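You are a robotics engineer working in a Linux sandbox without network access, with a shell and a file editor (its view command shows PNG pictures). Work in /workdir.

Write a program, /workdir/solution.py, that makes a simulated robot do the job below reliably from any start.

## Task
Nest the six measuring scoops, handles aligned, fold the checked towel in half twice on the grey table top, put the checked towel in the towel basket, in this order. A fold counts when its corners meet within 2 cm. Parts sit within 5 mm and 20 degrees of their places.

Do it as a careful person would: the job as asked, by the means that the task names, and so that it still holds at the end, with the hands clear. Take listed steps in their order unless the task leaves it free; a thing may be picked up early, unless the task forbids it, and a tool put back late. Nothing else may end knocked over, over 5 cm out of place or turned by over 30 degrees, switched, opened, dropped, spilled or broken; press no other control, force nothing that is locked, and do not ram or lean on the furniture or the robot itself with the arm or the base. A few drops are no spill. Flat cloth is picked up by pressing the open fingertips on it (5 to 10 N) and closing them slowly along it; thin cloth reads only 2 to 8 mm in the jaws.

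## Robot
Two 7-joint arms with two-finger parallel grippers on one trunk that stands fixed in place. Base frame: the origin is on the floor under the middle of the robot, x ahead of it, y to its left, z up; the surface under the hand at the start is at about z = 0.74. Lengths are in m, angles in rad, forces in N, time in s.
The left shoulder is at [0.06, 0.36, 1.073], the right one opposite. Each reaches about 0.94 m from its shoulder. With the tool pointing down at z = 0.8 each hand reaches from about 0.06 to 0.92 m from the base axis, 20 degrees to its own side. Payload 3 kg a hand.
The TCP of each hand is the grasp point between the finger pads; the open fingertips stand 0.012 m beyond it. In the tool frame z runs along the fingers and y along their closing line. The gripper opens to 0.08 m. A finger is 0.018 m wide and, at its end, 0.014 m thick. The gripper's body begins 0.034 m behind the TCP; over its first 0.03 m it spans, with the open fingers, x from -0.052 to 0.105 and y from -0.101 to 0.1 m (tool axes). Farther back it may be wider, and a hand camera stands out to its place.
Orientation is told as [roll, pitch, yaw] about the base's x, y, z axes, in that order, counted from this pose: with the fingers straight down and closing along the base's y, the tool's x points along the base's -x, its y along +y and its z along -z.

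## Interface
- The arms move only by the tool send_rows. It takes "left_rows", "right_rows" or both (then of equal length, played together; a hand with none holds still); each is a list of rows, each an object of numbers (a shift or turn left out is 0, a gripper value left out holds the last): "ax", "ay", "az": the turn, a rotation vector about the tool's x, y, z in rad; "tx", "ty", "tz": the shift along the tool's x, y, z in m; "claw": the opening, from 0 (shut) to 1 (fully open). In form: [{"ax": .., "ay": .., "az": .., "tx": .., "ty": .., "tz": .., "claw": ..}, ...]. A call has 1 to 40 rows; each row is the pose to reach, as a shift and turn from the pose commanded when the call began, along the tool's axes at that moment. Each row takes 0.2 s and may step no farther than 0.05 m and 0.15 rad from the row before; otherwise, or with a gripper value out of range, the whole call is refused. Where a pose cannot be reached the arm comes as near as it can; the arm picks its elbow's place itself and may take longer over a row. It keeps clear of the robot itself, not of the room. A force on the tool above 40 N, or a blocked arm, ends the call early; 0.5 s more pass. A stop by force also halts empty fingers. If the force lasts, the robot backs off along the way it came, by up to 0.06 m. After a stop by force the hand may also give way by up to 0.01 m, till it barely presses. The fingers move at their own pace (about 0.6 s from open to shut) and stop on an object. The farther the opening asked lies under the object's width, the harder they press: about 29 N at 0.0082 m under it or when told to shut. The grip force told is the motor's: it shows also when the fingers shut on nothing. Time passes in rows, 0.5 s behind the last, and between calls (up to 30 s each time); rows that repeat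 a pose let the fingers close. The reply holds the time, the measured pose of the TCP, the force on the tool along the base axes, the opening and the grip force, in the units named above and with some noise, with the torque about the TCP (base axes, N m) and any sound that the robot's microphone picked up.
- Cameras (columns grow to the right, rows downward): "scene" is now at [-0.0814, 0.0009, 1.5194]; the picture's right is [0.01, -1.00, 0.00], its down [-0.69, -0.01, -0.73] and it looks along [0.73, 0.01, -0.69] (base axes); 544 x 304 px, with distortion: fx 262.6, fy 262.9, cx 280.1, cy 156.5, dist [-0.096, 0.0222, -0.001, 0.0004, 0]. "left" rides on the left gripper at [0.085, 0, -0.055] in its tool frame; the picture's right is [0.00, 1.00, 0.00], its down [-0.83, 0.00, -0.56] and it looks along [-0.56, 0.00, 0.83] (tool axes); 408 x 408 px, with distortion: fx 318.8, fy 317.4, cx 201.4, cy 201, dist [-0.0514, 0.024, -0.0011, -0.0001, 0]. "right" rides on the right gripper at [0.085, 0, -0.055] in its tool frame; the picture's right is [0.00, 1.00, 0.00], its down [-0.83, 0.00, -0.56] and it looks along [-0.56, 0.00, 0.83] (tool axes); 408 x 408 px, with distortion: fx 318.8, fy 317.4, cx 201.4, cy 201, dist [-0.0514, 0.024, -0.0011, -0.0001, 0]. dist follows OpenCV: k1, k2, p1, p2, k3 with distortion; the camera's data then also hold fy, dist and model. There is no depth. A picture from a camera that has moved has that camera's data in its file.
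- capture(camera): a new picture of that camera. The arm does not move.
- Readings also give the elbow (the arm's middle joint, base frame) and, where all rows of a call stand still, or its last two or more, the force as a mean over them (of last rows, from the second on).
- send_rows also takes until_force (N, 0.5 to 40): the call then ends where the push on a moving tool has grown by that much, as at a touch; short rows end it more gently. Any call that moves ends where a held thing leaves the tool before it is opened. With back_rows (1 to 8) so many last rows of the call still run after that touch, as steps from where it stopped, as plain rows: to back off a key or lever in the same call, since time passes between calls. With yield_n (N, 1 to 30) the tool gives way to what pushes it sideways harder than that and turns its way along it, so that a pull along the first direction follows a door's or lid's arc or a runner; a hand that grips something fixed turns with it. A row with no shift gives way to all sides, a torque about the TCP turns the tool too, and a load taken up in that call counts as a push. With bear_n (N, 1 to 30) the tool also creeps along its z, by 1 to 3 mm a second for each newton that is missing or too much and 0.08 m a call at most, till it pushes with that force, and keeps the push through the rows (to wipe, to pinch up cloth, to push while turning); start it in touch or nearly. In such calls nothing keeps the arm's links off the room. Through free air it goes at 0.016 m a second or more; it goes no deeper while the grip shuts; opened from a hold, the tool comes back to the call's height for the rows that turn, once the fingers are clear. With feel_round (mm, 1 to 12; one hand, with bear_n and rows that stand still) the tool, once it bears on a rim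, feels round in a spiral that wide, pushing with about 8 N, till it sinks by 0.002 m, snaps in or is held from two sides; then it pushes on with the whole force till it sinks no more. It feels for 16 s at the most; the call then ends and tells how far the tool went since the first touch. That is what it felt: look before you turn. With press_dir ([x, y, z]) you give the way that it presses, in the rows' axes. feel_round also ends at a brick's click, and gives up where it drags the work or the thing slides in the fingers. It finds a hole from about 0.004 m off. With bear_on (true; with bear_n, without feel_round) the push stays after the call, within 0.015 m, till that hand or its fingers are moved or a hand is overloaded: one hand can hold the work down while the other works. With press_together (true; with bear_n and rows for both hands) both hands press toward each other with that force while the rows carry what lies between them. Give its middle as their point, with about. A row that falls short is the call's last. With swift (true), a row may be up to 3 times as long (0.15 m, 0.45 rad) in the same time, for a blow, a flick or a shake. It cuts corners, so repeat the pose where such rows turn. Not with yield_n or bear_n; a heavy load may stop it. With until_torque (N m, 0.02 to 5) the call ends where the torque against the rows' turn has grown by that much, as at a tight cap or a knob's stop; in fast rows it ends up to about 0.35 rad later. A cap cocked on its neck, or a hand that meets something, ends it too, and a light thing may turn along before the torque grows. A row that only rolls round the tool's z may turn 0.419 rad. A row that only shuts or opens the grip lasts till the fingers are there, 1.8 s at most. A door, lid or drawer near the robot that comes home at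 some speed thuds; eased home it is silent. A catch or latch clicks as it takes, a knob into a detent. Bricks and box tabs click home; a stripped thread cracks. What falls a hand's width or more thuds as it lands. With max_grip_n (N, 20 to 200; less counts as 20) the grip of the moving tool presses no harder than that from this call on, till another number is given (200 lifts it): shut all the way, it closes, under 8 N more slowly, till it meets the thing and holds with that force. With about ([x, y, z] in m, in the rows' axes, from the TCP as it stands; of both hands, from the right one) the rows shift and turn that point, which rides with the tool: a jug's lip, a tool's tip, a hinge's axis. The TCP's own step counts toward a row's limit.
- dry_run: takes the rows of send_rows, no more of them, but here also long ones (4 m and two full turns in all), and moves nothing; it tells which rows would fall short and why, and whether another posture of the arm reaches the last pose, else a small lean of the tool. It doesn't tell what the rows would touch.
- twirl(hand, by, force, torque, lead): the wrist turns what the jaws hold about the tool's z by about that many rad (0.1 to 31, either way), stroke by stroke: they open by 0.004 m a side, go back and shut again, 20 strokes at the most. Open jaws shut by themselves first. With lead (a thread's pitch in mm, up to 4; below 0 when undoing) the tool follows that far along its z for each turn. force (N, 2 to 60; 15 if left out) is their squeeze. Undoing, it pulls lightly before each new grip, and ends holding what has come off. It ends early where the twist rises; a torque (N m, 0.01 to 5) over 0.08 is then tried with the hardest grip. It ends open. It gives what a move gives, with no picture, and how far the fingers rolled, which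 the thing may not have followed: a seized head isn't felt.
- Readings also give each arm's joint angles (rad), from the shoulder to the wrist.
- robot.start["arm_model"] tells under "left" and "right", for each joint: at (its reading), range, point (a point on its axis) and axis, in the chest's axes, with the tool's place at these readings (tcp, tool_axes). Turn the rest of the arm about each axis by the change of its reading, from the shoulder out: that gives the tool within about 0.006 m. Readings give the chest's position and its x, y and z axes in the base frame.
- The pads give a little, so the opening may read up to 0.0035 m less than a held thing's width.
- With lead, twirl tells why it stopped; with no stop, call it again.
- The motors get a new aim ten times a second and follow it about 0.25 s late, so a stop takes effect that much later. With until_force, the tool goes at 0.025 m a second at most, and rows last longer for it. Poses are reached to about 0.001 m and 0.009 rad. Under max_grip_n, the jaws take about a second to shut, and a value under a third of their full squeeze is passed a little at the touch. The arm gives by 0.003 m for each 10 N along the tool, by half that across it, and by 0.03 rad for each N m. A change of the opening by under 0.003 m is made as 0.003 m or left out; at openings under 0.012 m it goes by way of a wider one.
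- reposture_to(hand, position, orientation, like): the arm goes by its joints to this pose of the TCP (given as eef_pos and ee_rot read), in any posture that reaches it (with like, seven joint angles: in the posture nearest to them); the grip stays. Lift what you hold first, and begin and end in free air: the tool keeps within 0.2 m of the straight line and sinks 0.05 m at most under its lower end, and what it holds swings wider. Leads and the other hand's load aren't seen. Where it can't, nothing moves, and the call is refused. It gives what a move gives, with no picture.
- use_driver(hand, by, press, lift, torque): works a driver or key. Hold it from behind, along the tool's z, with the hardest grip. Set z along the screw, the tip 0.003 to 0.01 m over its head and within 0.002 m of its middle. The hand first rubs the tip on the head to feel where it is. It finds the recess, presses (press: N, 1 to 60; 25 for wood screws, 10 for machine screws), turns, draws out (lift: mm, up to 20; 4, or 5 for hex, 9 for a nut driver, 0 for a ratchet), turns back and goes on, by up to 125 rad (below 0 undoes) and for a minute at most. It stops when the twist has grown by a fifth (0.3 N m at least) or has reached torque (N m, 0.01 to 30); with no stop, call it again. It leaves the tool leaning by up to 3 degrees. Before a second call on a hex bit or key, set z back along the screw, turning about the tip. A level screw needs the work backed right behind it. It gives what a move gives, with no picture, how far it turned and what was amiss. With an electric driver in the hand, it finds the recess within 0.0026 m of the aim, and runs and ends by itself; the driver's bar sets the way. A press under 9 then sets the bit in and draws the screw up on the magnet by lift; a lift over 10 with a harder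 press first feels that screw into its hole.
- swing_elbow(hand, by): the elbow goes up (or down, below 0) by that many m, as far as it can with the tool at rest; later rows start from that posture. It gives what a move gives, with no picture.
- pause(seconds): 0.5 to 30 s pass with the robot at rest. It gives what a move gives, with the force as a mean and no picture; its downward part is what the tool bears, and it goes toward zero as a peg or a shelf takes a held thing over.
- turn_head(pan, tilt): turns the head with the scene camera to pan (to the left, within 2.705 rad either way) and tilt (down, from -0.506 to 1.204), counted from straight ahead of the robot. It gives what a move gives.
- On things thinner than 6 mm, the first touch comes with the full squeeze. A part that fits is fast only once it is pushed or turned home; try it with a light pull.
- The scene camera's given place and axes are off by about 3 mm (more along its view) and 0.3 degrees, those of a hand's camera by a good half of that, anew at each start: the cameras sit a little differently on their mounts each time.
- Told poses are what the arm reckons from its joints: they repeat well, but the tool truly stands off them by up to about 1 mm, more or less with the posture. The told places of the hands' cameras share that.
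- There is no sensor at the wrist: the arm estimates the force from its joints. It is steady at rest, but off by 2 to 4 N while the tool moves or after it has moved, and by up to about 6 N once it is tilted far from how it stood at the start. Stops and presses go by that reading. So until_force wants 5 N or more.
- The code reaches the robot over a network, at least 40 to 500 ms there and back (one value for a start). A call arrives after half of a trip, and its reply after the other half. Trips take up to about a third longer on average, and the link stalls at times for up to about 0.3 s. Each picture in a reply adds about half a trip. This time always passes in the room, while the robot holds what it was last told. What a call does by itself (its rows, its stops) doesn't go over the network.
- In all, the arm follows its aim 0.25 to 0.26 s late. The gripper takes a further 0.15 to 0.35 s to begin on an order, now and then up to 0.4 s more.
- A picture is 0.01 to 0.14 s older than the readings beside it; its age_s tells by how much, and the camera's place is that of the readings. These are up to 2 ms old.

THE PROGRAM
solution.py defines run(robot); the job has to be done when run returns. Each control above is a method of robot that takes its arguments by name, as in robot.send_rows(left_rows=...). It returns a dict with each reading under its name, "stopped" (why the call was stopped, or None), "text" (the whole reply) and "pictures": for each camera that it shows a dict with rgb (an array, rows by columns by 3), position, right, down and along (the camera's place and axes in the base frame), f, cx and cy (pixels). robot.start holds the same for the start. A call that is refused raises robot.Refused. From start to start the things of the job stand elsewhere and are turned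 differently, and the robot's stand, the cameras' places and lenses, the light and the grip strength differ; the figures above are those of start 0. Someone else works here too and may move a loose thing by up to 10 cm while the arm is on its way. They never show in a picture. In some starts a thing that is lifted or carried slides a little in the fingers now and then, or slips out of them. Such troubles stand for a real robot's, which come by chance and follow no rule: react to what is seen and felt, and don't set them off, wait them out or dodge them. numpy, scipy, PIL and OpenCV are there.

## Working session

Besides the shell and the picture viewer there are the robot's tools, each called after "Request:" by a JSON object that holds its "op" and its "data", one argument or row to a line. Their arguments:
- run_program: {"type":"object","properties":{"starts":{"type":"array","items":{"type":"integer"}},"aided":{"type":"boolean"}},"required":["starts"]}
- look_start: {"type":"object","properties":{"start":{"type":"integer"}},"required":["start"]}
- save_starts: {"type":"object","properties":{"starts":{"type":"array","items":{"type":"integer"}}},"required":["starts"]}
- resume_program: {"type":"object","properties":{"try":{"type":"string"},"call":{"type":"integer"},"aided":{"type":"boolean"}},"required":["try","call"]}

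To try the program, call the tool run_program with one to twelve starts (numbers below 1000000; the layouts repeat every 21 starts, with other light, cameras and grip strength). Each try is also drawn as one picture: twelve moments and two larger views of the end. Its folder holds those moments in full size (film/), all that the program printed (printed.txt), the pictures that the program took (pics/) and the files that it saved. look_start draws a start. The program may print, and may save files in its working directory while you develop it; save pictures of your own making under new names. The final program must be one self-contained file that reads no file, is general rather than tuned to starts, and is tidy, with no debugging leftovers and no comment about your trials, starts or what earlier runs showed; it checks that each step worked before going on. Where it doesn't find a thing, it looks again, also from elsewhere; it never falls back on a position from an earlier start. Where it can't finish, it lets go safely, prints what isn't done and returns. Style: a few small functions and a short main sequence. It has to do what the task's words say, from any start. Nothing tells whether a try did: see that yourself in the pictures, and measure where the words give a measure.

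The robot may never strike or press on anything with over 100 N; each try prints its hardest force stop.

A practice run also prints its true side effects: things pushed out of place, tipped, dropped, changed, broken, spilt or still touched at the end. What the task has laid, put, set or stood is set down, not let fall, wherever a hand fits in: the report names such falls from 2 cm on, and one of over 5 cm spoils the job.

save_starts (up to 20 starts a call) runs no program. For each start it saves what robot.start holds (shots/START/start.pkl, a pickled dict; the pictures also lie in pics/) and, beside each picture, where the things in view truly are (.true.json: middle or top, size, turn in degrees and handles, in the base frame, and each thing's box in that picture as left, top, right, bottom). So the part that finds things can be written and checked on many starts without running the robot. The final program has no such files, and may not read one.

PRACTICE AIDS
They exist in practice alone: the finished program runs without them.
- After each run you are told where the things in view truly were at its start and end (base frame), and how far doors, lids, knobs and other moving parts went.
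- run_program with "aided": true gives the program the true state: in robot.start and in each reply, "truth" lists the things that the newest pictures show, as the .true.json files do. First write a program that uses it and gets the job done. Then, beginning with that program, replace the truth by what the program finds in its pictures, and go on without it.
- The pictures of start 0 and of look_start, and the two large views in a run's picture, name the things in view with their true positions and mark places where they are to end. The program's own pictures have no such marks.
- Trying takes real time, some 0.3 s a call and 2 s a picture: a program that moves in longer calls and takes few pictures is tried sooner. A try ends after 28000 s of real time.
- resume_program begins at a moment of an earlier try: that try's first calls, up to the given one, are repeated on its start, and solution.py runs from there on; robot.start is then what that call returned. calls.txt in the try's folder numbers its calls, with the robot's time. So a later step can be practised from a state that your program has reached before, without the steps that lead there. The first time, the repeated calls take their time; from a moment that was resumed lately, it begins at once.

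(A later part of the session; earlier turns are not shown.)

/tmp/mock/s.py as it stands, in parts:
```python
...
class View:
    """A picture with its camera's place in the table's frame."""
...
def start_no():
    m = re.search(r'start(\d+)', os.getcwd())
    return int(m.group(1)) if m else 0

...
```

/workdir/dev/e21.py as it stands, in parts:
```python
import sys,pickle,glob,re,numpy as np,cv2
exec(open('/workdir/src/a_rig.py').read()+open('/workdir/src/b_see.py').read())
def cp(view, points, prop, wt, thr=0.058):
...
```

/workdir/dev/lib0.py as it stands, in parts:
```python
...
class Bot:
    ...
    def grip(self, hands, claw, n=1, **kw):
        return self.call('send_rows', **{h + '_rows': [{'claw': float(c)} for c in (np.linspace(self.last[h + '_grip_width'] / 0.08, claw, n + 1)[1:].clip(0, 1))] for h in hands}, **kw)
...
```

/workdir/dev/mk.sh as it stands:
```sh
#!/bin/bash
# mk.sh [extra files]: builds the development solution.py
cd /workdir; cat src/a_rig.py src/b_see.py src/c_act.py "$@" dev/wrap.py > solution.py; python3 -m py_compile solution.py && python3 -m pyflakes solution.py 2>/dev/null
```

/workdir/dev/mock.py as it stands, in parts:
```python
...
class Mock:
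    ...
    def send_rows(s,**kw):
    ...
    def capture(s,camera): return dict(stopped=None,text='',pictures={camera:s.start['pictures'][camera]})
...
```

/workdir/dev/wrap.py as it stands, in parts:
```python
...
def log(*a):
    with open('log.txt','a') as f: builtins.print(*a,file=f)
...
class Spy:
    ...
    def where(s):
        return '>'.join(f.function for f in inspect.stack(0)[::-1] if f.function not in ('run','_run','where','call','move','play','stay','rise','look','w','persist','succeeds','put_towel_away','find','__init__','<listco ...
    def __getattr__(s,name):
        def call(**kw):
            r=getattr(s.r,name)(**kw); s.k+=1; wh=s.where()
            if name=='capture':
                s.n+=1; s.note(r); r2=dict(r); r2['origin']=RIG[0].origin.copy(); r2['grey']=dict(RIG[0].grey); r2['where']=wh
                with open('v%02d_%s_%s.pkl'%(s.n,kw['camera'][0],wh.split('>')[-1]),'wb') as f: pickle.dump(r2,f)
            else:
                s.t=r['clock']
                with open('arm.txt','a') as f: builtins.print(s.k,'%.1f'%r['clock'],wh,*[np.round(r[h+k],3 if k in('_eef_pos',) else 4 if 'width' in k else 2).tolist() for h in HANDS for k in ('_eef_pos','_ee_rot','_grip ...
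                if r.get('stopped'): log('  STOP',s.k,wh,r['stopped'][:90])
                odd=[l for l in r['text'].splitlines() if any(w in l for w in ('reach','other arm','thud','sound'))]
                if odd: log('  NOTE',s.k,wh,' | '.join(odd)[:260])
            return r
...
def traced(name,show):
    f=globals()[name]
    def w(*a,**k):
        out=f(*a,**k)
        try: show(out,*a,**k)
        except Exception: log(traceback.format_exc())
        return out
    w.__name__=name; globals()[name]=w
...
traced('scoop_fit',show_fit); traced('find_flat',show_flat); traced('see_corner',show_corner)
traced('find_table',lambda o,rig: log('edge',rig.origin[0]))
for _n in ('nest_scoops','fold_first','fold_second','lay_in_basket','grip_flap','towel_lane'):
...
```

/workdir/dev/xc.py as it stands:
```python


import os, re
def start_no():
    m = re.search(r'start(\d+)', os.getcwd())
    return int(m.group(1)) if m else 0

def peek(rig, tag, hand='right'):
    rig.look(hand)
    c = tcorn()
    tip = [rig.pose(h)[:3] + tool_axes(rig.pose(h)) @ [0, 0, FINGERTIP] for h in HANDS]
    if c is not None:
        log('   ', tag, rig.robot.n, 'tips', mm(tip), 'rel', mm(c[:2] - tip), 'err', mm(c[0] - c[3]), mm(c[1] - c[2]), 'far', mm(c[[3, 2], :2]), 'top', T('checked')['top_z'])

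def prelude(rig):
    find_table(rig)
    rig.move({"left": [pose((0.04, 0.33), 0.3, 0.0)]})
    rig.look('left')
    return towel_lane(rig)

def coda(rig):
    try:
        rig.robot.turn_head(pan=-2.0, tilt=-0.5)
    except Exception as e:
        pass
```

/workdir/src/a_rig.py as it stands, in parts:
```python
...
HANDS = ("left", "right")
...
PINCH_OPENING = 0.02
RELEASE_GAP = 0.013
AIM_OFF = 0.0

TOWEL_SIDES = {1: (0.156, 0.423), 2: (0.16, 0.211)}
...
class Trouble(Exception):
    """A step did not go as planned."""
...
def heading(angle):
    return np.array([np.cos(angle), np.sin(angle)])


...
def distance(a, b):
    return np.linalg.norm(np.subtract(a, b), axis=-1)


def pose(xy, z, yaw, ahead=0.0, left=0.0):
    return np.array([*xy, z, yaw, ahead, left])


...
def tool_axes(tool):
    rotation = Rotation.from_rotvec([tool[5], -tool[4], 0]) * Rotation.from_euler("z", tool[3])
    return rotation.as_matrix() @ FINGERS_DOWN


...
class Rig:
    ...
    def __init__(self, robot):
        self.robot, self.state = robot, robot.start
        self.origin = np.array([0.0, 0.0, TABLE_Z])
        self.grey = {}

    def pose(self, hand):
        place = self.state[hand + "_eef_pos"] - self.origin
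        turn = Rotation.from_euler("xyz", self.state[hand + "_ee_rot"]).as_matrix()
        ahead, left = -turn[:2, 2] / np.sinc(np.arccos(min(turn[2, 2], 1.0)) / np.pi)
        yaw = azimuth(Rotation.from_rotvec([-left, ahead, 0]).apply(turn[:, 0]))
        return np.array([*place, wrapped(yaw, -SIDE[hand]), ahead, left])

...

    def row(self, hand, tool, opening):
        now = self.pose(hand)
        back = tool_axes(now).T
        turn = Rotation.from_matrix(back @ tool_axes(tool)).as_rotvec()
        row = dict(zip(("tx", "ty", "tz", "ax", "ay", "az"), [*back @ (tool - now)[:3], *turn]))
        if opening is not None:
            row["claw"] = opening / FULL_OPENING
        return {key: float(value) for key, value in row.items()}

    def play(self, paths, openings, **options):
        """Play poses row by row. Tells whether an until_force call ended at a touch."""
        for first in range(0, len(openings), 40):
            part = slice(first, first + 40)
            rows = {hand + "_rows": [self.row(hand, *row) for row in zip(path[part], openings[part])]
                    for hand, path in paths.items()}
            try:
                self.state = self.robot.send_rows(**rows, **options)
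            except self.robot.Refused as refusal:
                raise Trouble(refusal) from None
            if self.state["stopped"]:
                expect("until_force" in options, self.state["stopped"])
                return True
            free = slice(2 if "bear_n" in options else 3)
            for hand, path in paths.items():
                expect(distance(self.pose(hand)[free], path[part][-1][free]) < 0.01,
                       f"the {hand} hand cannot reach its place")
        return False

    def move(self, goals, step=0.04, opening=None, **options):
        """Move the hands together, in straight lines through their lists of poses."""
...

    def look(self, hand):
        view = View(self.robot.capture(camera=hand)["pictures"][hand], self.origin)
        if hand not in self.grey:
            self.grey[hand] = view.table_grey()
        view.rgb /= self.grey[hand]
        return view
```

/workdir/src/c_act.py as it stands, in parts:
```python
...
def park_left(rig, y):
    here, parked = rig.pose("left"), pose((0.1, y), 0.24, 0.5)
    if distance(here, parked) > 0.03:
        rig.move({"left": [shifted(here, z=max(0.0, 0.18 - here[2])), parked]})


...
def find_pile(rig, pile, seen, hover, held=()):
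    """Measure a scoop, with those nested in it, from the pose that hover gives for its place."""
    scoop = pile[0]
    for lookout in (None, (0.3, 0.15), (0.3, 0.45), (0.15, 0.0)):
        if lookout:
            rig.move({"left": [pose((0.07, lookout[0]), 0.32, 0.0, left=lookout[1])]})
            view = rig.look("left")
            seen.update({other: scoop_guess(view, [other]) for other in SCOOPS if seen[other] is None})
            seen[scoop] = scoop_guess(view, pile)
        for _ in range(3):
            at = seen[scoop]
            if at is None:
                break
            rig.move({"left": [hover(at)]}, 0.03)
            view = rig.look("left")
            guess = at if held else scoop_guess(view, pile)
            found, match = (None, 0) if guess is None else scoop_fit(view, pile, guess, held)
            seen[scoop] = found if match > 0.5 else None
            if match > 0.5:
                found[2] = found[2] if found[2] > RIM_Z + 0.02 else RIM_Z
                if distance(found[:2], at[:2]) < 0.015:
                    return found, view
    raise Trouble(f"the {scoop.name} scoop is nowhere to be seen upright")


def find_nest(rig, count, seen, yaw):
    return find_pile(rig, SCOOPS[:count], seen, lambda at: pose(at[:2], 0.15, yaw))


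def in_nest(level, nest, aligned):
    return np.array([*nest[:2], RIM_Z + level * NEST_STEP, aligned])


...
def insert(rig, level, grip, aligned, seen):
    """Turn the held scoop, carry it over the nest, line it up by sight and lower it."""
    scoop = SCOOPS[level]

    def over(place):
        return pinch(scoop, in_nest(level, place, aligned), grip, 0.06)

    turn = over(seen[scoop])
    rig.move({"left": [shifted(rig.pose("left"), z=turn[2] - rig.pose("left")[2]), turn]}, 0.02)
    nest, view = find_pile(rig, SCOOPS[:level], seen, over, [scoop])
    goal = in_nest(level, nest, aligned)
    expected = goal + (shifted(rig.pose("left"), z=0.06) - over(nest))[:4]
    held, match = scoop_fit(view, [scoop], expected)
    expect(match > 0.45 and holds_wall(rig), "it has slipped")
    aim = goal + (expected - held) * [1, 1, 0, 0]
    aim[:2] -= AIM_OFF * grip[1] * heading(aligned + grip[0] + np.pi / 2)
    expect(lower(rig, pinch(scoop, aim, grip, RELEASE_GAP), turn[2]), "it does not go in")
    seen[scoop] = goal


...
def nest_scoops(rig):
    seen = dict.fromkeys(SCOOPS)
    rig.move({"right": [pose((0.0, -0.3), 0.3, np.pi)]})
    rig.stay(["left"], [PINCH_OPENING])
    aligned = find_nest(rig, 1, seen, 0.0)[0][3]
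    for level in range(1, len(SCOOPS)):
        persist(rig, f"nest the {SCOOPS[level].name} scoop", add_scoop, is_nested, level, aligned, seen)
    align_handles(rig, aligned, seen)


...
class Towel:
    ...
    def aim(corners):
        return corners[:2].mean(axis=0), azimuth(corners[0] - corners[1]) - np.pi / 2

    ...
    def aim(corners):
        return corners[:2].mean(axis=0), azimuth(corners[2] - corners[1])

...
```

```bash
cd /workdir && cp -r src /tmp/src_036 && python3 - <<'EOF'
import re
a=open('src/a_rig.py').read(); c=open('src/c_act.py').read()
a=a.replace("RELEASE_GAP = 0.013\nAIM_OFF = 0.0\n","RELEASE_GAP = 0.016\n")
a=a.replace("""        self.grey = {}

""","""        self.grey = {}
        self.camera_error = {hand: np.zeros(3) for hand in HANDS}

""")
a=a.replace("""    def row(self, hand, tool, opening):""","""    def command(self, control, **arguments):
        try:
            self.state = getattr(self.robot, control)(**arguments)
        except self.robot.Refused as refusal:
            raise Trouble(refusal) from None

    def row(self, hand, tool, opening):""")
a=a.replace("""            try:
                self.state = self.robot.send_rows(**rows, **options)
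            except self.robot.Refused as refusal:
                raise Trouble(refusal) from None
""","""            self.command("send_rows", **rows, **options)
""")
a=a.replace("""    def look(self, hand):
        view = View(self.robot.capture(camera=hand)["pictures"][hand], self.origin)
""","""    def raise_elbow(self, hand):
        \"\"\"Bring the elbow up over the arm, so that it does not swing out toward a wall.\"\"\"
        self.command("swing_elbow", hand=hand, by=0.3)

    def look(self, hand):
        view = View(self.robot.capture(camera=hand)["pictures"][hand], self.origin)
        view.place -= tool_axes(self.pose(hand)) @ self.camera_error[hand]
""")
c=c.replace("""    if distance(here, parked) > 0.03:
        rig.move""","""    if distance(here, parked) > 0.03:
        rig.raise_elbow("left")
        rig.move""")
c=c.replace("""            rig.move({"left": [hover(at)]}, 0.03)
""","""            rig.move({"left": [hover(at)]}, 0.03)
            rig.raise_elbow("left")
""")
c=c.replace("""    aim[:2] -= AIM_OFF * grip[1] * heading(aligned + grip[0] + np.pi / 2)
""","")
c=c.replace("""def in_nest(level""","""def calibrate(rig, seen):
    \"\"\"Measure the largest scoop from opposite sides: half the gap is the error of the camera's place.\"\"\"
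    first, second = (find_nest(rig, 1, seen, yaw)[0] for yaw in (-np.pi / 2, np.pi / 2))
    error = (second - first)[:3] / 2
    if np.linalg.norm(error) < 0.007:
        rig.camera_error["left"] = error @ tool_axes(rig.pose("left"))


def in_nest(level""")
c=c.replace("""    aligned = find_nest(rig, 1, seen, 0.0)[0][3]
""","""    calibrate(rig, seen)
    aligned = find_nest(rig, 1, seen, 0.0)[0][3]
""")
open('src/a_rig.py','w').write(a); open('src/c_act.py','w').write(c)
w=open('dev/wrap.py').read()
w=w.replace("traced('find_table'","traced('calibrate',lambda o,rig,*a: log('calib',rig.camera_error['left']*1000))\ntraced('find_table'")
w=w.replace("'move','play'","'move','command','play'")
w=w.replace("if odd: log(","if odd and name!='swing_elbow': log(")
open('dev/wrap.py','w').write(w)
EOF
cat > dev/x5.py <<'EOF'

_run0 = run
def run(robot):
    global FIRST_FOLD
    FIRST_FOLD = FIRST_FOLD._replace(skew=[0.004, 0.001, -0.002][start_no() % 3])
    _run0(robot)
EOF
cat dev/mock.py
```

```text
"""Kinematic stand-in with scripted vision: catches crashes and row limits in src/."""
import pickle,glob,sys,os,numpy as np
from scipy.spatial.transform import Rotation as Rot
DOWN=np.diag([-1.,1,-1])
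class Refused(Exception): pass
class Mock:
    Refused=Refused
    def __init__(s):
        s.start=pickle.load(open('/workdir/shots/7/start.pkl','rb')); s.r=dict(s.start); s.n=0
    def send_rows(s,**kw):
        r=dict(s.r); r['stopped']=None; r['pictures']={}; r['text']=''
        for h in ('left','right'):
            rows=kw.get(h+'_rows')
            if not rows: continue
            n=len(rows); assert 1<=n<=40,n
            p0=np.array(r[h+'_eef_pos']); R0=Rot.from_euler('xyz',r[h+'_ee_rot']).as_matrix()@DOWN; p,R=p0,R0
            for w in rows:
                assert all(type(v) is float for v in w.values()),w
                q=p0+R0@[w.get(k,0) for k in('tx','ty','tz')]; Q=R0@Rot.from_rotvec([w.get(k,0) for k in('ax','ay','az')]).as_matrix()
                assert np.linalg.norm(q-p)<=0.05 and Rot.from_matrix(R.T@Q).magnitude()<=0.15,('step',s.n,np.linalg.norm(q-p),Rot.from_matrix(R.T@Q).magnitude())
                p,R=q,Q
                if 'claw' in w: assert 0<=w['claw']<=1; r[h+'_grip_width']=max(0.08*w['claw'],0.0035 if 'max_grip_n' in kw else 0.002)
            r[h+'_eef_pos']=p.tolist(); r[h+'_ee_rot']=Rot.from_matrix(R@DOWN).as_euler('xyz').tolist()
        r['clock']+=0.2*n+0.7; s.r=r; s.n+=1; return r
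    def capture(s,camera): return dict(stopped=None,text='',pictures={camera:s.start['pictures'][camera]})
os.makedirs('/tmp/mock',exist_ok=True); os.chdir('/tmp/mock'); os.system('rm -f /tmp/mock/*')
src=open('/workdir/solution.py').read()
FAKE='''
W={s:np.array(p) for s,p in zip(SCOOPS,[(0.11,0.36,RIM_Z,1.57),(0.22,0.36,RIM_Z,1.57),(0.32,0.35,RIM_Z,1.57),(0.27,0.48,RIM_Z,-1.57),(0.16,0.49,RIM_Z,-1.57),(0.08,0.5,RIM_Z,-1.57)])}
S={'c':np.array([[.012,.261],[.054,-.16],[.369,-.139],[.327,.282]])}
def front_edge(v): return 0.5125
def scoop_guess(v,p): return W[p[0]].copy()
FAN=[0.3,0.7]
_li=lay_in_basket
def lay_in_basket(*a): _li(*a); S['c']=np.array([[.1,-.26],[.1,-.42],[.31,-.42],[.31,-.26]])
def handle_fan(v,n,a): return a,FAN.pop()
def scoop_fit(v,p,g,*a,**k): return np.array(g),0.8
def fill(c): a=np.linspace(0,1,300)[:,None,None]; b=a.swapaxes(0,1); return (c[0]*(1-a)*(1-b)+c[1]*a*(1-b)+c[2]*a*b+c[3]*(1-a)*b).reshape(-1,2)
def towel_in(v): return fill(S['c'])
def basket_in(v): return fill(np.array([[.07,-.215],[.07,-.465],[.35,-.465],[.35,-.215]]))
def see_corner(rig,hand,near,*a,**k): return np.array(near)
_sl=slide
def slide(rig,c,g,*a,**k): _sl(rig,c,g,*a,**k); S['c']=g
_fo=fold_over
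def fold_over(rig,t,*a,**k):
    c=t.corners; _fo(rig,t,*a,**k); d=distance(c[1],c[2])/2; S['c']=np.array([[.2-d,c[0,1]],[.2-d,c[1,1]],[.2,c[1,1]],[.2,c[0,1]]])
'''
k='# ======== development wrapper'
src=src.replace(k,FAKE+k) if k in src else src+FAKE
open('/tmp/mock/s.py','w').write(src)
import runpy
m=Mock(); runpy.run_path('/tmp/mock/s.py')['run'](m); print('ok',m.n,'calls',m.r['clock'],'s')
```

```bash
cd /workdir && sed -i 's/^    def capture(s,camera)/    def swing_elbow(s,hand,by): s.n+=1; s.r=dict(s.r,stopped=None,text=""); return s.r\n&/' dev/mock.py && dev/mk.sh dev/xc.py dev/x5.py; python3 dev/mock.py 2>&1 | tail -5
```

```text
ok 178 calls 361.2000000000001 s
```

Request:
{"op": "run_program", "data": {
  "starts": [2,9,6,12,13,14,15,16,17,18,19,20],
  "aided": true
}}

```text
start 2: the program ran to its end; ended at 274 s after 113 calls; force stops 0; side effects: none; picture: runs/038_start2/film.png
truly, at the start (base frame, m): orange measuring scoop middle [0.735, 0.231, 0.769], turned 90.0 degrees; yellow measuring scoop middle [0.835, 0.226, 0.769], turned 90.0 degrees; purple measuring scoop middle [0.785, 0.308, 0.769], turned -90.0 degrees; red measuring scoop middle [0.677, 0.312, 0.769], turned -90.0 degrees; blue measuring scoop middle [0.589, 0.323, 0.768], turned -90.0 degrees; checked towel middle [0.782, -0.121, 0.741], its own corners [[0.616, 0.095, 0.741], [0.626, -0.328, 0.741], [0.942, -0.331, 0.741], [0.932, 0.092, 0.742]], 100% lying open; grey table top top [0.78, -0.11, 0.74], turned -90.0 degrees; towel basket top [0.723, -0.49, 0.744], turned -90.0 degrees; teal measuring scoop middle [0.625, 0.235, 0.769], turned 90.0 degrees; draining tray middle [0.723, 0.265, 0.747], turned -90.0 degrees; door lever middle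 [0.389, 0.572, 1.021], turned to -0.0 degrees (shut 0.0, open 40.0)
truly, at the end (base frame, m): orange measuring scoop middle [0.735, 0.231, 0.769], turned 90.0 degrees; yellow measuring scoop middle [0.835, 0.226, 0.769], turned 90.0 degrees; purple measuring scoop middle [0.785, 0.308, 0.769], turned -90.0 degrees; red measuring scoop middle [0.677, 0.312, 0.769], turned -90.0 degrees; blue measuring scoop middle [0.589, 0.323, 0.768], turned -90.0 degrees; checked towel middle [0.729, -0.479, 0.749], its own corners [[0.625, -0.408, 0.746], [0.629, -0.415, 0.749], [0.623, -0.414, 0.75], [0.632, -0.408, 0.745]], 26% lying open; grey table top top [0.78, -0.11, 0.74], turned -90.0 degrees; towel basket top [0.723, -0.49, 0.744], turned -90.0 degrees; teal measuring scoop middle [0.625, 0.235, 0.769], turned 90.0 degrees; draining tray middle [0.723, 0.265, 0.747], turned -90.0 degrees; door lever middle [0.389, 0.572, 1.021], turned to -0.0 degrees (shut 0.0, open 40.0); towel basket middle [0.723, -0.49, 0.76], turned -90.0 degrees
truly, parts that move: door lever turns from 0 (shut) to 40 (open) degrees: -0 at the start, -0 to -0 on the way, -0 at the end
Not done: nesting the scoops (the teal scoop is nowhere to be seen upright).

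start 9: the program ran to its end; ended at 414 s after 226 calls; force stops 0; side effects: none; picture: runs/038_start9/film.png
truly, at the start (base frame, m): orange measuring scoop middle [0.735, 0.331, 0.769], turned 90.0 degrees; yellow measuring scoop middle [0.835, 0.326, 0.769], turned 90.0 degrees; purple measuring scoop middle [0.785, 0.408, 0.769], turned -90.0 degrees; red measuring scoop middle [0.677, 0.412, 0.769], turned -90.0 degrees; blue measuring scoop middle [0.589, 0.423, 0.768], turned -90.0 degrees; checked towel middle [0.691, 0.009, 0.741], its own corners [[0.515, 0.217, 0.741], [0.544, -0.205, 0.741], [0.86, -0.193, 0.741], [0.831, 0.229, 0.742]], 100% lying open; grey table top top [0.78, -0.01, 0.74], turned -90.0 degrees; towel basket top [0.723, -0.39, 0.744], turned -90.0 degrees; door lever middle [0.389, 0.672, 1.021], turned to -0.0 degrees (shut 0.0, open 40.0); teal measuring scoop middle [0.625, 0.335, 0.769], turned 90.0 degrees; draining tray middle [0.723, 0.365, 0.747], turned -90.0 degrees; towel basket middle [0.723, -0.39, 0.76], turned -90.0 degrees
truly, at the end (base frame, m): orange measuring scoop middle [0.626, 0.337, 0.773], turned 88.0 degrees; yellow measuring scoop middle [0.625, 0.338, 0.777], turned 88.0 degrees; purple measuring scoop middle [0.626, 0.339, 0.781], turned 91.0 degrees; red measuring scoop middle [0.623, 0.342, 0.784], turned 93.0 degrees; blue measuring scoop middle [0.62, 0.342, 0.788], turned 97.0 degrees; checked towel middle [0.725, -0.384, 0.749], its own corners [[0.618, -0.316, 0.747], [0.629, -0.316, 0.748], [0.625, -0.312, 0.75], [0.626, -0.31, 0.746]], 27% lying open; grey table top top [0.78, -0.01, 0.74], turned -90.0 degrees; towel basket top [0.723, -0.39, 0.744],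 turned -90.0 degrees; teal measuring scoop middle [0.625, 0.335, 0.769], turned 90.0 degrees; draining tray middle [0.723, 0.365, 0.747], turned -90.0 degrees; door lever middle [0.389, 0.672, 1.021], turned to -0.0 degrees (shut 0.0, open 40.0); towel basket middle [0.723, -0.39, 0.76], turned -90.0 degrees
truly, parts that move: door lever turns from 0 (shut) to 40 (open) degrees: -0 at the start, -0 to -0 on the way, -0 at the end
Trying to nest the purple scoop: it is not in the jaws.

start 6: the program ran to its end; ended at 444 s after 208 calls; force stops 0; side effects: none; picture: runs/038_start6/film.png
truly, at the start (base frame, m): orange measuring scoop middle [0.735, 0.331, 0.769], turned 90.0 degrees; yellow measuring scoop middle [0.835, 0.326, 0.769], turned 90.0 degrees; purple measuring scoop middle [0.785, 0.408, 0.769], turned -90.0 degrees; red measuring scoop middle [0.677, 0.412, 0.769], turned -90.0 degrees; blue measuring scoop middle [0.589, 0.423, 0.768], turned -90.0 degrees; checked towel middle [0.699, -0.012, 0.741], its own corners [[0.515, 0.189, 0.741], [0.561, -0.232, 0.741], [0.876, -0.207, 0.741], [0.83, 0.213, 0.742]], 100% lying open; grey table top top [0.78, -0.01, 0.74], turned -90.0 degrees; towel basket top [0.723, -0.39, 0.744], turned -90.0 degrees; door lever middle [0.389, 0.672, 1.021], turned to -0.0 degrees (shut 0.0, open 40.0); teal measuring scoop middle [0.625, 0.335, 0.769], turned 90.0 degrees; draining tray middle [0.723, 0.365, 0.747], turned -90.0 degrees; door middle [0.1, 0.672, 0.999], turned to 0.0 degrees (shut 0.0, open 100.0)
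truly, at the end (base frame, m): orange measuring scoop middle [0.625, 0.337, 0.773], turned 90.0 degrees; yellow measuring scoop middle [0.625, 0.339, 0.777], turned 90.0 degrees; purple measuring scoop middle [0.626, 0.339, 0.781], turned 90.0 degrees; red measuring scoop middle [0.624, 0.34, 0.784], turned 91.0 degrees; blue measuring scoop middle [0.627, 0.341, 0.788], turned 85.0 degrees; checked towel middle [0.723, -0.388, 0.748], its own corners [[0.619, -0.314, 0.746], [0.628, -0.325, 0.748], [0.629, -0.313, 0.75], [0.623, -0.31, 0.746]], 27% lying open; grey table top top [0.78, -0.01, 0.74], turned -90.0 degrees; towel basket top [0.723, -0.39, 0.744], turned -90.0 degrees; teal measuring scoop middle [0.625, 0.335, 0.769], turned 90.0 degrees; draining tray middle [0.723, 0.365, 0.747], turned -90.0 degrees; door lever middle [0.389, 0.672, 1.021], turned to -0.0 degrees (shut 0.0, open 40.0); towel basket middle [0.723, -0.39, 0.76], turned -90.0 degrees
truly, parts that move: door lever turns from 0 (shut) to 40 (open) degrees: -0 at the start, -0 to -0 on the way, -0 at the end; door turns from 0 (shut) to 100 (open) degrees: 0 at the start, 0 to 0 on the way, 0 at the end

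start 12: the program ran to its end; ended at 415 s after 210 calls; force stops 0; side effects: none; picture: runs/038_start12/film.png
truly, at the start (base frame, m): orange measuring scoop middle [0.735, 0.231, 0.769], turned 90.0 degrees; yellow measuring scoop middle [0.835, 0.226, 0.769], turned 90.0 degrees; purple measuring scoop middle [0.785, 0.308, 0.769], turned -90.0 degrees; red measuring scoop middle [0.677, 0.312, 0.769], turned -90.0 degrees; blue measuring scoop middle [0.589, 0.323, 0.768], turned -90.0 degrees; checked towel middle [0.718, -0.133, 0.741], its own corners [[0.541, 0.075, 0.741], [0.572, -0.348, 0.741], [0.888, -0.335, 0.741], [0.857, 0.087, 0.742]], 100% lying open; grey table top top [0.78, -0.11, 0.74], turned -90.0 degrees; towel basket top [0.723, -0.49, 0.744], turned -90.0 degrees; door lever middle [0.389, 0.572, 1.021], turned to -0.0 degrees (shut 0.0, open 40.0); teal measuring scoop middle [0.625, 0.235, 0.769], turned 90.0 degrees; draining tray middle [0.723, 0.265, 0.747], turned -90.0 degrees; door middle [0.1, 0.572, 0.999], turned to 0.0 degrees (shut 0.0, open 100.0)
truly, at the end (base frame, m): orange measuring scoop middle [0.625, 0.237, 0.773], turned 90.0 degrees; yellow measuring scoop middle [0.624, 0.238, 0.777], turned 92.0 degrees; purple measuring scoop middle [0.628, 0.238, 0.781], turned 85.0 degrees; red measuring scoop middle [0.628, 0.241, 0.784], turned 85.0 degrees; blue measuring scoop middle [0.627, 0.24, 0.788], turned 85.0 degrees; checked towel middle [0.726, -0.482, 0.749], its own corners [[0.626, -0.409, 0.747], [0.627, -0.418, 0.748], [0.624, -0.413, 0.75], [0.631, -0.406, 0.746]], 26% lying open; grey table top top [0.78, -0.11, 0.74], turned -90.0 degrees; towel basket top [0.723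, -0.49, 0.744], turned -90.0 degrees; teal measuring scoop middle [0.625, 0.235, 0.769], turned 90.0 degrees; draining tray middle [0.723, 0.265, 0.747], turned -90.0 degrees; door lever middle [0.389, 0.572, 1.021], turned to -0.0 degrees (shut 0.0, open 40.0); towel basket middle [0.723, -0.49, 0.76], turned -90.0 degrees
truly, parts that move: door lever turns from 0 (shut) to 40 (open) degrees: -0 at the start, -0 to -0 on the way, -0 at the end; door turns from 0 (shut) to 100 (open) degrees: 0 at the start, 0 to 0 on the way, 0 at the end

start 13: the program ran to its end; ended at 449 s after 231 calls; force stops 0; side effects: none; picture: runs/038_start13/film.png
truly, at the start (base frame, m): orange measuring scoop middle [0.735, 0.281, 0.769], turned 90.0 degrees; yellow measuring scoop middle [0.835, 0.277, 0.769], turned 90.0 degrees; purple measuring scoop middle [0.785, 0.358, 0.769], turned -90.0 degrees; red measuring scoop middle [0.677, 0.362, 0.769], turned -90.0 degrees; blue measuring scoop middle [0.589, 0.373, 0.768], turned -90.0 degrees; checked towel middle [0.713, -0.083, 0.741], its own corners [[0.537, 0.126, 0.741], [0.566, -0.297, 0.741], [0.882, -0.285, 0.741], [0.853, 0.137, 0.742]], 100% lying open; grey table top top [0.78, -0.06, 0.74], turned -90.0 degrees; towel basket top [0.723, -0.44, 0.744], turned -90.0 degrees; teal measuring scoop middle [0.625, 0.286, 0.769], turned 90.0 degrees; draining tray middle [0.723, 0.315, 0.747], turned -90.0 degrees; door lever middle [0.389, 0.622, 1.021], turned to -0.0 degrees (shut 0.0, open 40.0)
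truly, at the end (base frame, m): orange measuring scoop middle [0.626, 0.287, 0.773], turned 90.0 degrees; yellow measuring scoop middle [0.625, 0.288, 0.777], turned 91.0 degrees; purple measuring scoop middle [0.626, 0.288, 0.781], turned 89.0 degrees; red measuring scoop middle [0.621, 0.291, 0.784], turned 101.0 degrees; blue measuring scoop middle [0.624, 0.291, 0.788], turned 94.0 degrees; checked towel middle [0.728, -0.43, 0.749], its own corners [[0.621, -0.363, 0.747], [0.63, -0.365, 0.748], [0.622, -0.364, 0.75], [0.63, -0.356, 0.745]], 27% lying open; grey table top top [0.78, -0.06, 0.74], turned -90.0 degrees; towel basket top [0.723, -0.44, 0.744], turned -90.0 degrees; teal measuring scoop middle [0.625, 0.286, 0.769], turned 90.0 degrees; draining tray middle [0.723, 0.315, 0.747], turned -90.0 degrees; door lever middle [0.389, 0.622, 1.021], turned to -0.0 degrees (shut 0.0, open 40.0); towel basket middle [0.723, -0.44, 0.76], turned -90.0 degrees
truly, parts that move: door lever turns from 0 (shut) to 40 (open) degrees: -0 at the start, -0 to -0 on the way, -0 at the end
Trying to nest the red scoop: it is not in the jaws.

start 14: the program ran to its end; ended at 435 s after 208 calls; force stops 0; side effects: none; picture: runs/038_start14/film.png
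truly, at the start (base frame, m): orange measuring scoop middle [0.735, 0.281, 0.769], turned 90.0 degrees; yellow measuring scoop middle [0.835, 0.276, 0.769], turned 90.0 degrees; purple measuring scoop middle [0.785, 0.358, 0.769], turned -90.0 degrees; red measuring scoop middle [0.677, 0.362, 0.769], turned -90.0 degrees; blue measuring scoop middle [0.589, 0.373, 0.768], turned -90.0 degrees; checked towel middle [0.716, -0.063, 0.741], its own corners [[0.54, 0.145, 0.741], [0.57, -0.277, 0.741], [0.886, -0.265, 0.741], [0.856, 0.157, 0.742]], 100% lying open; grey table top top [0.78, -0.06, 0.74], turned -90.0 degrees; towel basket top [0.723, -0.44, 0.744], turned -90.0 degrees; door lever middle [0.389, 0.622, 1.021], turned to -0.0 degrees (shut 0.0, open 40.0); teal measuring scoop middle [0.625, 0.285, 0.769], turned 90.0 degrees; draining tray middle [0.723, 0.315, 0.747], turned -90.0 degrees; towel basket middle [0.723, -0.44, 0.76], turned -90.0 degrees
truly, at the end (base frame, m): orange measuring scoop middle [0.625, 0.287, 0.773], turned 90.0 degrees; yellow measuring scoop middle [0.629, 0.288, 0.777], turned 88.0 degrees; purple measuring scoop middle [0.626, 0.289, 0.781], turned 90.0 degrees; red measuring scoop middle [0.622, 0.291, 0.784], turned 97.0 degrees; blue measuring scoop middle [0.628, 0.291, 0.788], turned 84.0 degrees; checked towel middle [0.729, -0.44, 0.749], its own corners [[0.631, -0.367, 0.746], [0.629, -0.372, 0.748], [0.627, -0.365, 0.749], [0.637, -0.366, 0.745]], 26% lying open; grey table top top [0.78, -0.06, 0.74], turned -90.0 degrees; towel basket top [0.723, -0.44, 0.744], turned -90.0 degrees; teal measuring scoop middle [0.625, 0.285, 0.769], turned 90.0 degrees; draining tray middle [0.723, 0.315, 0.747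], turned -90.0 degrees; door lever middle [0.389, 0.622, 1.021], turned to -0.0 degrees (shut 0.0, open 40.0); towel basket middle [0.723, -0.44, 0.76], turned -90.0 degrees
truly, parts that move: door lever turns from 0 (shut) to 40 (open) degrees: -0 at the start, -0 to -0 on the way, -0 at the end

start 15: the program ran to its end; ended at 420 s after 213 calls; force stops 0; side effects: none; picture: runs/038_start15/film.png
truly, at the start (base frame, m): orange measuring scoop middle [0.735, 0.281, 0.769], turned 90.0 degrees; yellow measuring scoop middle [0.835, 0.277, 0.769], turned 90.0 degrees; purple measuring scoop middle [0.785, 0.358, 0.769], turned -90.0 degrees; red measuring scoop middle [0.677, 0.362, 0.769], turned -90.0 degrees; blue measuring scoop middle [0.589, 0.373, 0.768], turned -90.0 degrees; checked towel middle [0.733, -0.043, 0.741], its own corners [[0.551, 0.16, 0.741], [0.592, -0.261, 0.741], [0.908, -0.24, 0.741], [0.867, 0.181, 0.742]], 100% lying open; grey table top top [0.78, -0.06, 0.74], turned -90.0 degrees; towel basket top [0.723, -0.44, 0.744], turned -90.0 degrees; teal measuring scoop middle [0.625, 0.286, 0.769], turned 90.0 degrees; door lever middle [0.389, 0.622, 1.021], turned to -0.0 degrees (shut 0.0, open 40.0); draining tray middle [0.723, 0.315, 0.747], turned -90.0 degrees
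truly, at the end (base frame, m): orange measuring scoop middle [0.625, 0.287, 0.773], turned 90.0 degrees; yellow measuring scoop middle [0.625, 0.288, 0.777], turned 90.0 degrees; purple measuring scoop middle [0.626, 0.29, 0.781], turned 90.0 degrees; red measuring scoop middle [0.623, 0.292, 0.784], turned 96.0 degrees; blue measuring scoop middle [0.623, 0.292, 0.788], turned 94.0 degrees; checked towel middle [0.725, -0.436, 0.749], its own corners [[0.621, -0.364, 0.746], [0.627, -0.367, 0.748], [0.623, -0.365, 0.749], [0.627, -0.36, 0.745]], 27% lying open; grey table top top [0.78, -0.06, 0.74], turned -90.0 degrees; towel basket top [0.723, -0.44, 0.744], turned -90.0 degrees; teal measuring scoop middle [0.625, 0.285, 0.769], turned 90.0 degrees; draining tray middle [0.723, 0.315, 0.747], turned -90.0 degrees; door lever middle [0.389, 0.622, 1.021], turned to -0.0 degrees (shut 0.0, open 40.0); towel basket middle [0.723, -0.44, 0.76], turned -90.0 degrees
truly, parts that move: door lever turns from 0 (shut) to 40 (open) degrees: -0 at the start, -0 to -0 on the way, -0 at the end

start 16: the program ran to its end; ended at 403 s after 208 calls; force stops 0; side effects: none; picture: runs/038_start16/film.png
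truly, at the start (base frame, m): orange measuring scoop middle [0.735, 0.281, 0.769], turned 90.0 degrees; yellow measuring scoop middle [0.835, 0.276, 0.769], turned 90.0 degrees; purple measuring scoop middle [0.785, 0.358, 0.769], turned -90.0 degrees; red measuring scoop middle [0.677, 0.362, 0.769], turned -90.0 degrees; blue measuring scoop middle [0.589, 0.373, 0.768], turned -90.0 degrees; checked towel middle [0.732, -0.063, 0.741], its own corners [[0.587, 0.168, 0.741], [0.557, -0.254, 0.741], [0.871, -0.287, 0.741], [0.902, 0.135, 0.742]], 100% lying open; grey table top top [0.78, -0.06, 0.74], turned -90.0 degrees; towel basket top [0.723, -0.44, 0.744], turned -90.0 degrees; door lever middle [0.389, 0.622, 1.021], turned to -0.0 degrees (shut 0.0, open 40.0); teal measuring scoop middle [0.625, 0.285, 0.769], turned 90.0 degrees; draining tray middle [0.723, 0.315, 0.747], turned -90.0 degrees; towel basket middle [0.723, -0.44, 0.76], turned -90.0 degrees
truly, at the end (base frame, m): orange measuring scoop middle [0.624, 0.29, 0.773], turned 90.0 degrees; yellow measuring scoop middle [0.625, 0.289, 0.777], turned 91.0 degrees; purple measuring scoop middle [0.626, 0.289, 0.781], turned 90.0 degrees; red measuring scoop middle [0.625, 0.292, 0.784], turned 91.0 degrees; blue measuring scoop middle [0.625, 0.292, 0.788], turned 90.0 degrees; checked towel middle [0.731, -0.436, 0.748], its own corners [[0.628, -0.368, 0.746], [0.63, -0.371, 0.748], [0.628, -0.364, 0.749], [0.632, -0.364, 0.745]], 27% lying open; grey table top top [0.78, -0.06, 0.74], turned -90.0 degrees; towel basket top [0.723, -0.44, 0.744], turned -90.0 degrees; teal measuring scoop middle [0.625, 0.286, 0.769], turned 90.0 degrees; draining tray middle [0.723, 0.315, 0.747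], turned -90.0 degrees; door lever middle [0.389, 0.622, 1.021], turned to -0.0 degrees (shut 0.0, open 40.0); towel basket middle [0.723, -0.44, 0.76], turned -90.0 degrees
truly, parts that move: door lever turns from 0 (shut) to 40 (open) degrees: -0 at the start, -0 to -0 on the way, -0 at the end

start 17: the program ran to its end; ended at 397 s after 210 calls; force stops 0; side effects: none; picture: runs/038_start17/film.png
truly, at the start (base frame, m): orange measuring scoop middle [0.735, 0.381, 0.769], turned 90.0 degrees; yellow measuring scoop middle [0.835, 0.377, 0.769], turned 90.0 degrees; purple measuring scoop middle [0.785, 0.458, 0.769], turned -90.0 degrees; red measuring scoop middle [0.677, 0.462, 0.769], turned -90.0 degrees; blue measuring scoop middle [0.589, 0.473, 0.768], turned -90.0 degrees; checked towel middle [0.774, 0.058, 0.741], its own corners [[0.601, 0.269, 0.741], [0.624, -0.153, 0.741], [0.94, -0.147, 0.741], [0.917, 0.276, 0.742]], 100% lying open; grey table top top [0.78, 0.04, 0.74], turned -90.0 degrees; towel basket top [0.723, -0.34, 0.744], turned -90.0 degrees; door lever middle [0.389, 0.722, 1.021], turned to -0.0 degrees (shut 0.0, open 40.0); teal measuring scoop middle [0.625, 0.386, 0.769], turned 90.0 degrees; draining tray middle [0.723, 0.415, 0.747], turned -90.0 degrees; door middle [0.1, 0.722, 0.999], turned to 0.0 degrees (shut 0.0, open 100.0)
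truly, at the end (base frame, m): orange measuring scoop middle [0.625, 0.387, 0.773], turned 90.0 degrees; yellow measuring scoop middle [0.625, 0.389, 0.777], turned 91.0 degrees; purple measuring scoop middle [0.626, 0.388, 0.781], turned 90.0 degrees; red measuring scoop middle [0.626, 0.391, 0.784], turned 89.0 degrees; blue measuring scoop middle [0.627, 0.391, 0.788], turned 87.0 degrees; checked towel middle [0.725, -0.334, 0.748], its own corners [[0.623, -0.26, 0.747], [0.623, -0.278, 0.748], [0.624, -0.261, 0.749], [0.623, -0.262, 0.745]], 26% lying open; grey table top top [0.78, 0.04, 0.74], turned -90.0 degrees; towel basket top [0.723, -0.34, 0.744], turned -90.0 degrees; teal measuring scoop middle [0.625, 0.386, 0.769], turned 90.0 degrees; draining tray middle [0.723, 0.415, 0.747], turned -90.0 degrees; door lever middle [0.389, 0.722, 1.021], turned to -0.0 degrees (shut 0.0, open 40.0); towel basket middle [0.723, -0.34, 0.76], turned -90.0 degrees
truly, parts that move: door lever turns from 0 (shut) to 40 (open) degrees: -0 at the start, -0 to -0 on the way, -0 at the end; door turns from 0 (shut) to 100 (open) degrees: 0 at the start, 0 to 0 on the way, 0 at the end

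start 18: the program ran to its end; ended at 458 s after 208 calls; force stops 0; side effects: none; picture: runs/038_start18/film.png
truly, at the start (base frame, m): orange measuring scoop middle [0.735, 0.281, 0.769], turned 90.0 degrees; yellow measuring scoop middle [0.835, 0.276, 0.769], turned 90.0 degrees; purple measuring scoop middle [0.785, 0.358, 0.769], turned -90.0 degrees; red measuring scoop middle [0.677, 0.362, 0.769], turned -90.0 degrees; blue measuring scoop middle [0.589, 0.373, 0.768], turned -90.0 degrees; checked towel middle [0.707, -0.066, 0.741], its own corners [[0.516, 0.128, 0.741], [0.577, -0.291, 0.741], [0.891, -0.255, 0.741], [0.83, 0.164, 0.742]], 100% lying open; grey table top top [0.78, -0.06, 0.74], turned -90.0 degrees; towel basket top [0.723, -0.44, 0.744], turned -90.0 degrees; teal measuring scoop middle [0.625, 0.285, 0.769], turned 90.0 degrees; door lever middle [0.389, 0.622, 1.021], turned to -0.0 degrees (shut 0.0, open 40.0); draining tray middle [0.723, 0.315, 0.747], turned -90.0 degrees
truly, at the end (base frame, m): orange measuring scoop middle [0.625, 0.288, 0.773], turned 91.0 degrees; yellow measuring scoop middle [0.626, 0.29, 0.777], turned 91.0 degrees; purple measuring scoop middle [0.626, 0.29, 0.781], turned 89.0 degrees; red measuring scoop middle [0.624, 0.292, 0.784], turned 90.0 degrees; blue measuring scoop middle [0.622, 0.293, 0.788], turned 94.0 degrees; checked towel middle [0.728, -0.436, 0.749], its own corners [[0.622, -0.37, 0.746], [0.63, -0.369, 0.748], [0.624, -0.365, 0.749], [0.631, -0.363, 0.745]], 27% lying open; grey table top top [0.78, -0.06, 0.74], turned -90.0 degrees; towel basket top [0.723, -0.44, 0.744], turned -90.0 degrees; teal measuring scoop middle [0.625, 0.285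, 0.769], turned 90.0 degrees; draining tray middle [0.723, 0.315, 0.747], turned -90.0 degrees; door lever middle [0.389, 0.622, 1.021], turned to -0.0 degrees (shut 0.0, open 40.0); towel basket middle [0.723, -0.44, 0.76], turned -90.0 degrees
truly, parts that move: door lever turns from 0 (shut) to 40 (open) degrees: -0 at the start, -0 to -0 on the way, -0 at the end

start 19: the program ran to its end; ended at 385 s after 213 calls; force stops 0; side effects: none; picture: runs/038_start19/film.png
truly, at the start (base frame, m): orange measuring scoop middle [0.735, 0.281, 0.769], turned 90.0 degrees; yellow measuring scoop middle [0.835, 0.276, 0.769], turned 90.0 degrees; purple measuring scoop middle [0.785, 0.358, 0.769], turned -90.0 degrees; red measuring scoop middle [0.677, 0.362, 0.769], turned -90.0 degrees; blue measuring scoop middle [0.589, 0.373, 0.768], turned -90.0 degrees; checked towel middle [0.765, -0.077, 0.741], its own corners [[0.599, 0.139, 0.741], [0.609, -0.284, 0.741], [0.925, -0.287, 0.741], [0.915, 0.136, 0.742]], 100% lying open; grey table top top [0.78, -0.06, 0.74], turned -90.0 degrees; towel basket top [0.723, -0.44, 0.744], turned -90.0 degrees; teal measuring scoop middle [0.625, 0.285, 0.769], turned 90.0 degrees; door lever middle [0.389, 0.622, 1.021], turned to -0.0 degrees (shut 0.0, open 40.0); draining tray middle [0.723, 0.315, 0.747], turned -90.0 degrees
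truly, at the end (base frame, m): orange measuring scoop middle [0.626, 0.288, 0.773], turned 89.0 degrees; yellow measuring scoop middle [0.624, 0.288, 0.777], turned 92.0 degrees; purple measuring scoop middle [0.626, 0.288, 0.781], turned 91.0 degrees; red measuring scoop middle [0.622, 0.291, 0.784], turned 97.0 degrees; blue measuring scoop middle [0.625, 0.292, 0.788], turned 91.0 degrees; checked towel middle [0.727, -0.432, 0.749], its own corners [[0.62, -0.363, 0.747], [0.629, -0.368, 0.748], [0.623, -0.367, 0.75], [0.624, -0.366, 0.745]], 26% lying open; grey table top top [0.78, -0.06, 0.74], turned -90.0 degrees; towel basket top [0.723, -0.44, 0.744], turned -90.0 degrees; teal measuring scoop middle [0.625, 0.285, 0.769], turned 90.0 degrees; draining tray middle [0.723, 0.315, 0.747], turned -90.0 degrees; door lever middle [0.389, 0.622, 1.021], turned to -0.0 degrees (shut 0.0, open 40.0); towel basket middle [0.723, -0.44, 0.76], turned -90.0 degrees
truly, parts that move: door lever turns from 0 (shut) to 40 (open) degrees: -0 at the start, -0 to -0 on the way, -0 at the end

start 20: the program ran to its end; ended at 260 s after 116 calls; force stops 0; side effects: none; picture: runs/038_start20/film.png
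truly, at the start (base frame, m): orange measuring scoop middle [0.735, 0.381, 0.769], turned 90.0 degrees; yellow measuring scoop middle [0.835, 0.376, 0.769], turned 90.0 degrees; purple measuring scoop middle [0.785, 0.458, 0.769], turned -90.0 degrees; red measuring scoop middle [0.677, 0.462, 0.769], turned -90.0 degrees; blue measuring scoop middle [0.589, 0.473, 0.768], turned -90.0 degrees; checked towel middle [0.748, 0.018, 0.741], its own corners [[0.574, 0.228, 0.741], [0.599, -0.195, 0.741], [0.916, -0.186, 0.741], [0.89, 0.237, 0.742]], 100% lying open; grey table top top [0.781, 0.04, 0.74], turned -90.0 degrees; towel basket top [0.723, -0.34, 0.744], turned -90.0 degrees; teal measuring scoop middle [0.625, 0.385, 0.769], turned 90.0 degrees; door lever middle [0.389, 0.722, 1.021], turned to -0.0 degrees (shut 0.0, open 40.0); draining tray middle [0.723, 0.415, 0.747], turned -90.0 degrees
truly, at the end (base frame, m): orange measuring scoop middle [0.735, 0.381, 0.769], turned 90.0 degrees; yellow measuring scoop middle [0.835, 0.376, 0.769], turned 90.0 degrees; purple measuring scoop middle [0.785, 0.458, 0.769], turned -90.0 degrees; red measuring scoop middle [0.677, 0.462, 0.769], turned -90.0 degrees; blue measuring scoop middle [0.589, 0.473, 0.768], turned -90.0 degrees; checked towel middle [0.726, -0.339, 0.748], its own corners [[0.627, -0.261, 0.746], [0.628, -0.275, 0.748], [0.629, -0.264, 0.75], [0.628, -0.26, 0.745]], 26% lying open; grey table top top [0.781, 0.04, 0.74], turned -90.0 degrees; towel basket top [0.723, -0.34, 0.744], turned -90.0 degrees; teal measuring scoop middle [0.625, 0.385, 0.769], turned 90.0 degrees; draining tray middle [0.723, 0.415, 0.747], turned -90.0 degrees; door lever middle [0.389, 0.722, 1.021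], turned to -0.0 degrees (shut 0.0, open 40.0); towel basket middle [0.723, -0.34, 0.76], turned -90.0 degrees
truly, parts that move: door lever turns from 0 (shut) to 40 (open) degrees: -0 at the start, -0 to -0 on the way, -0 at the end
Not done: nesting the scoops (the teal scoop is nowhere to be seen upright).
```

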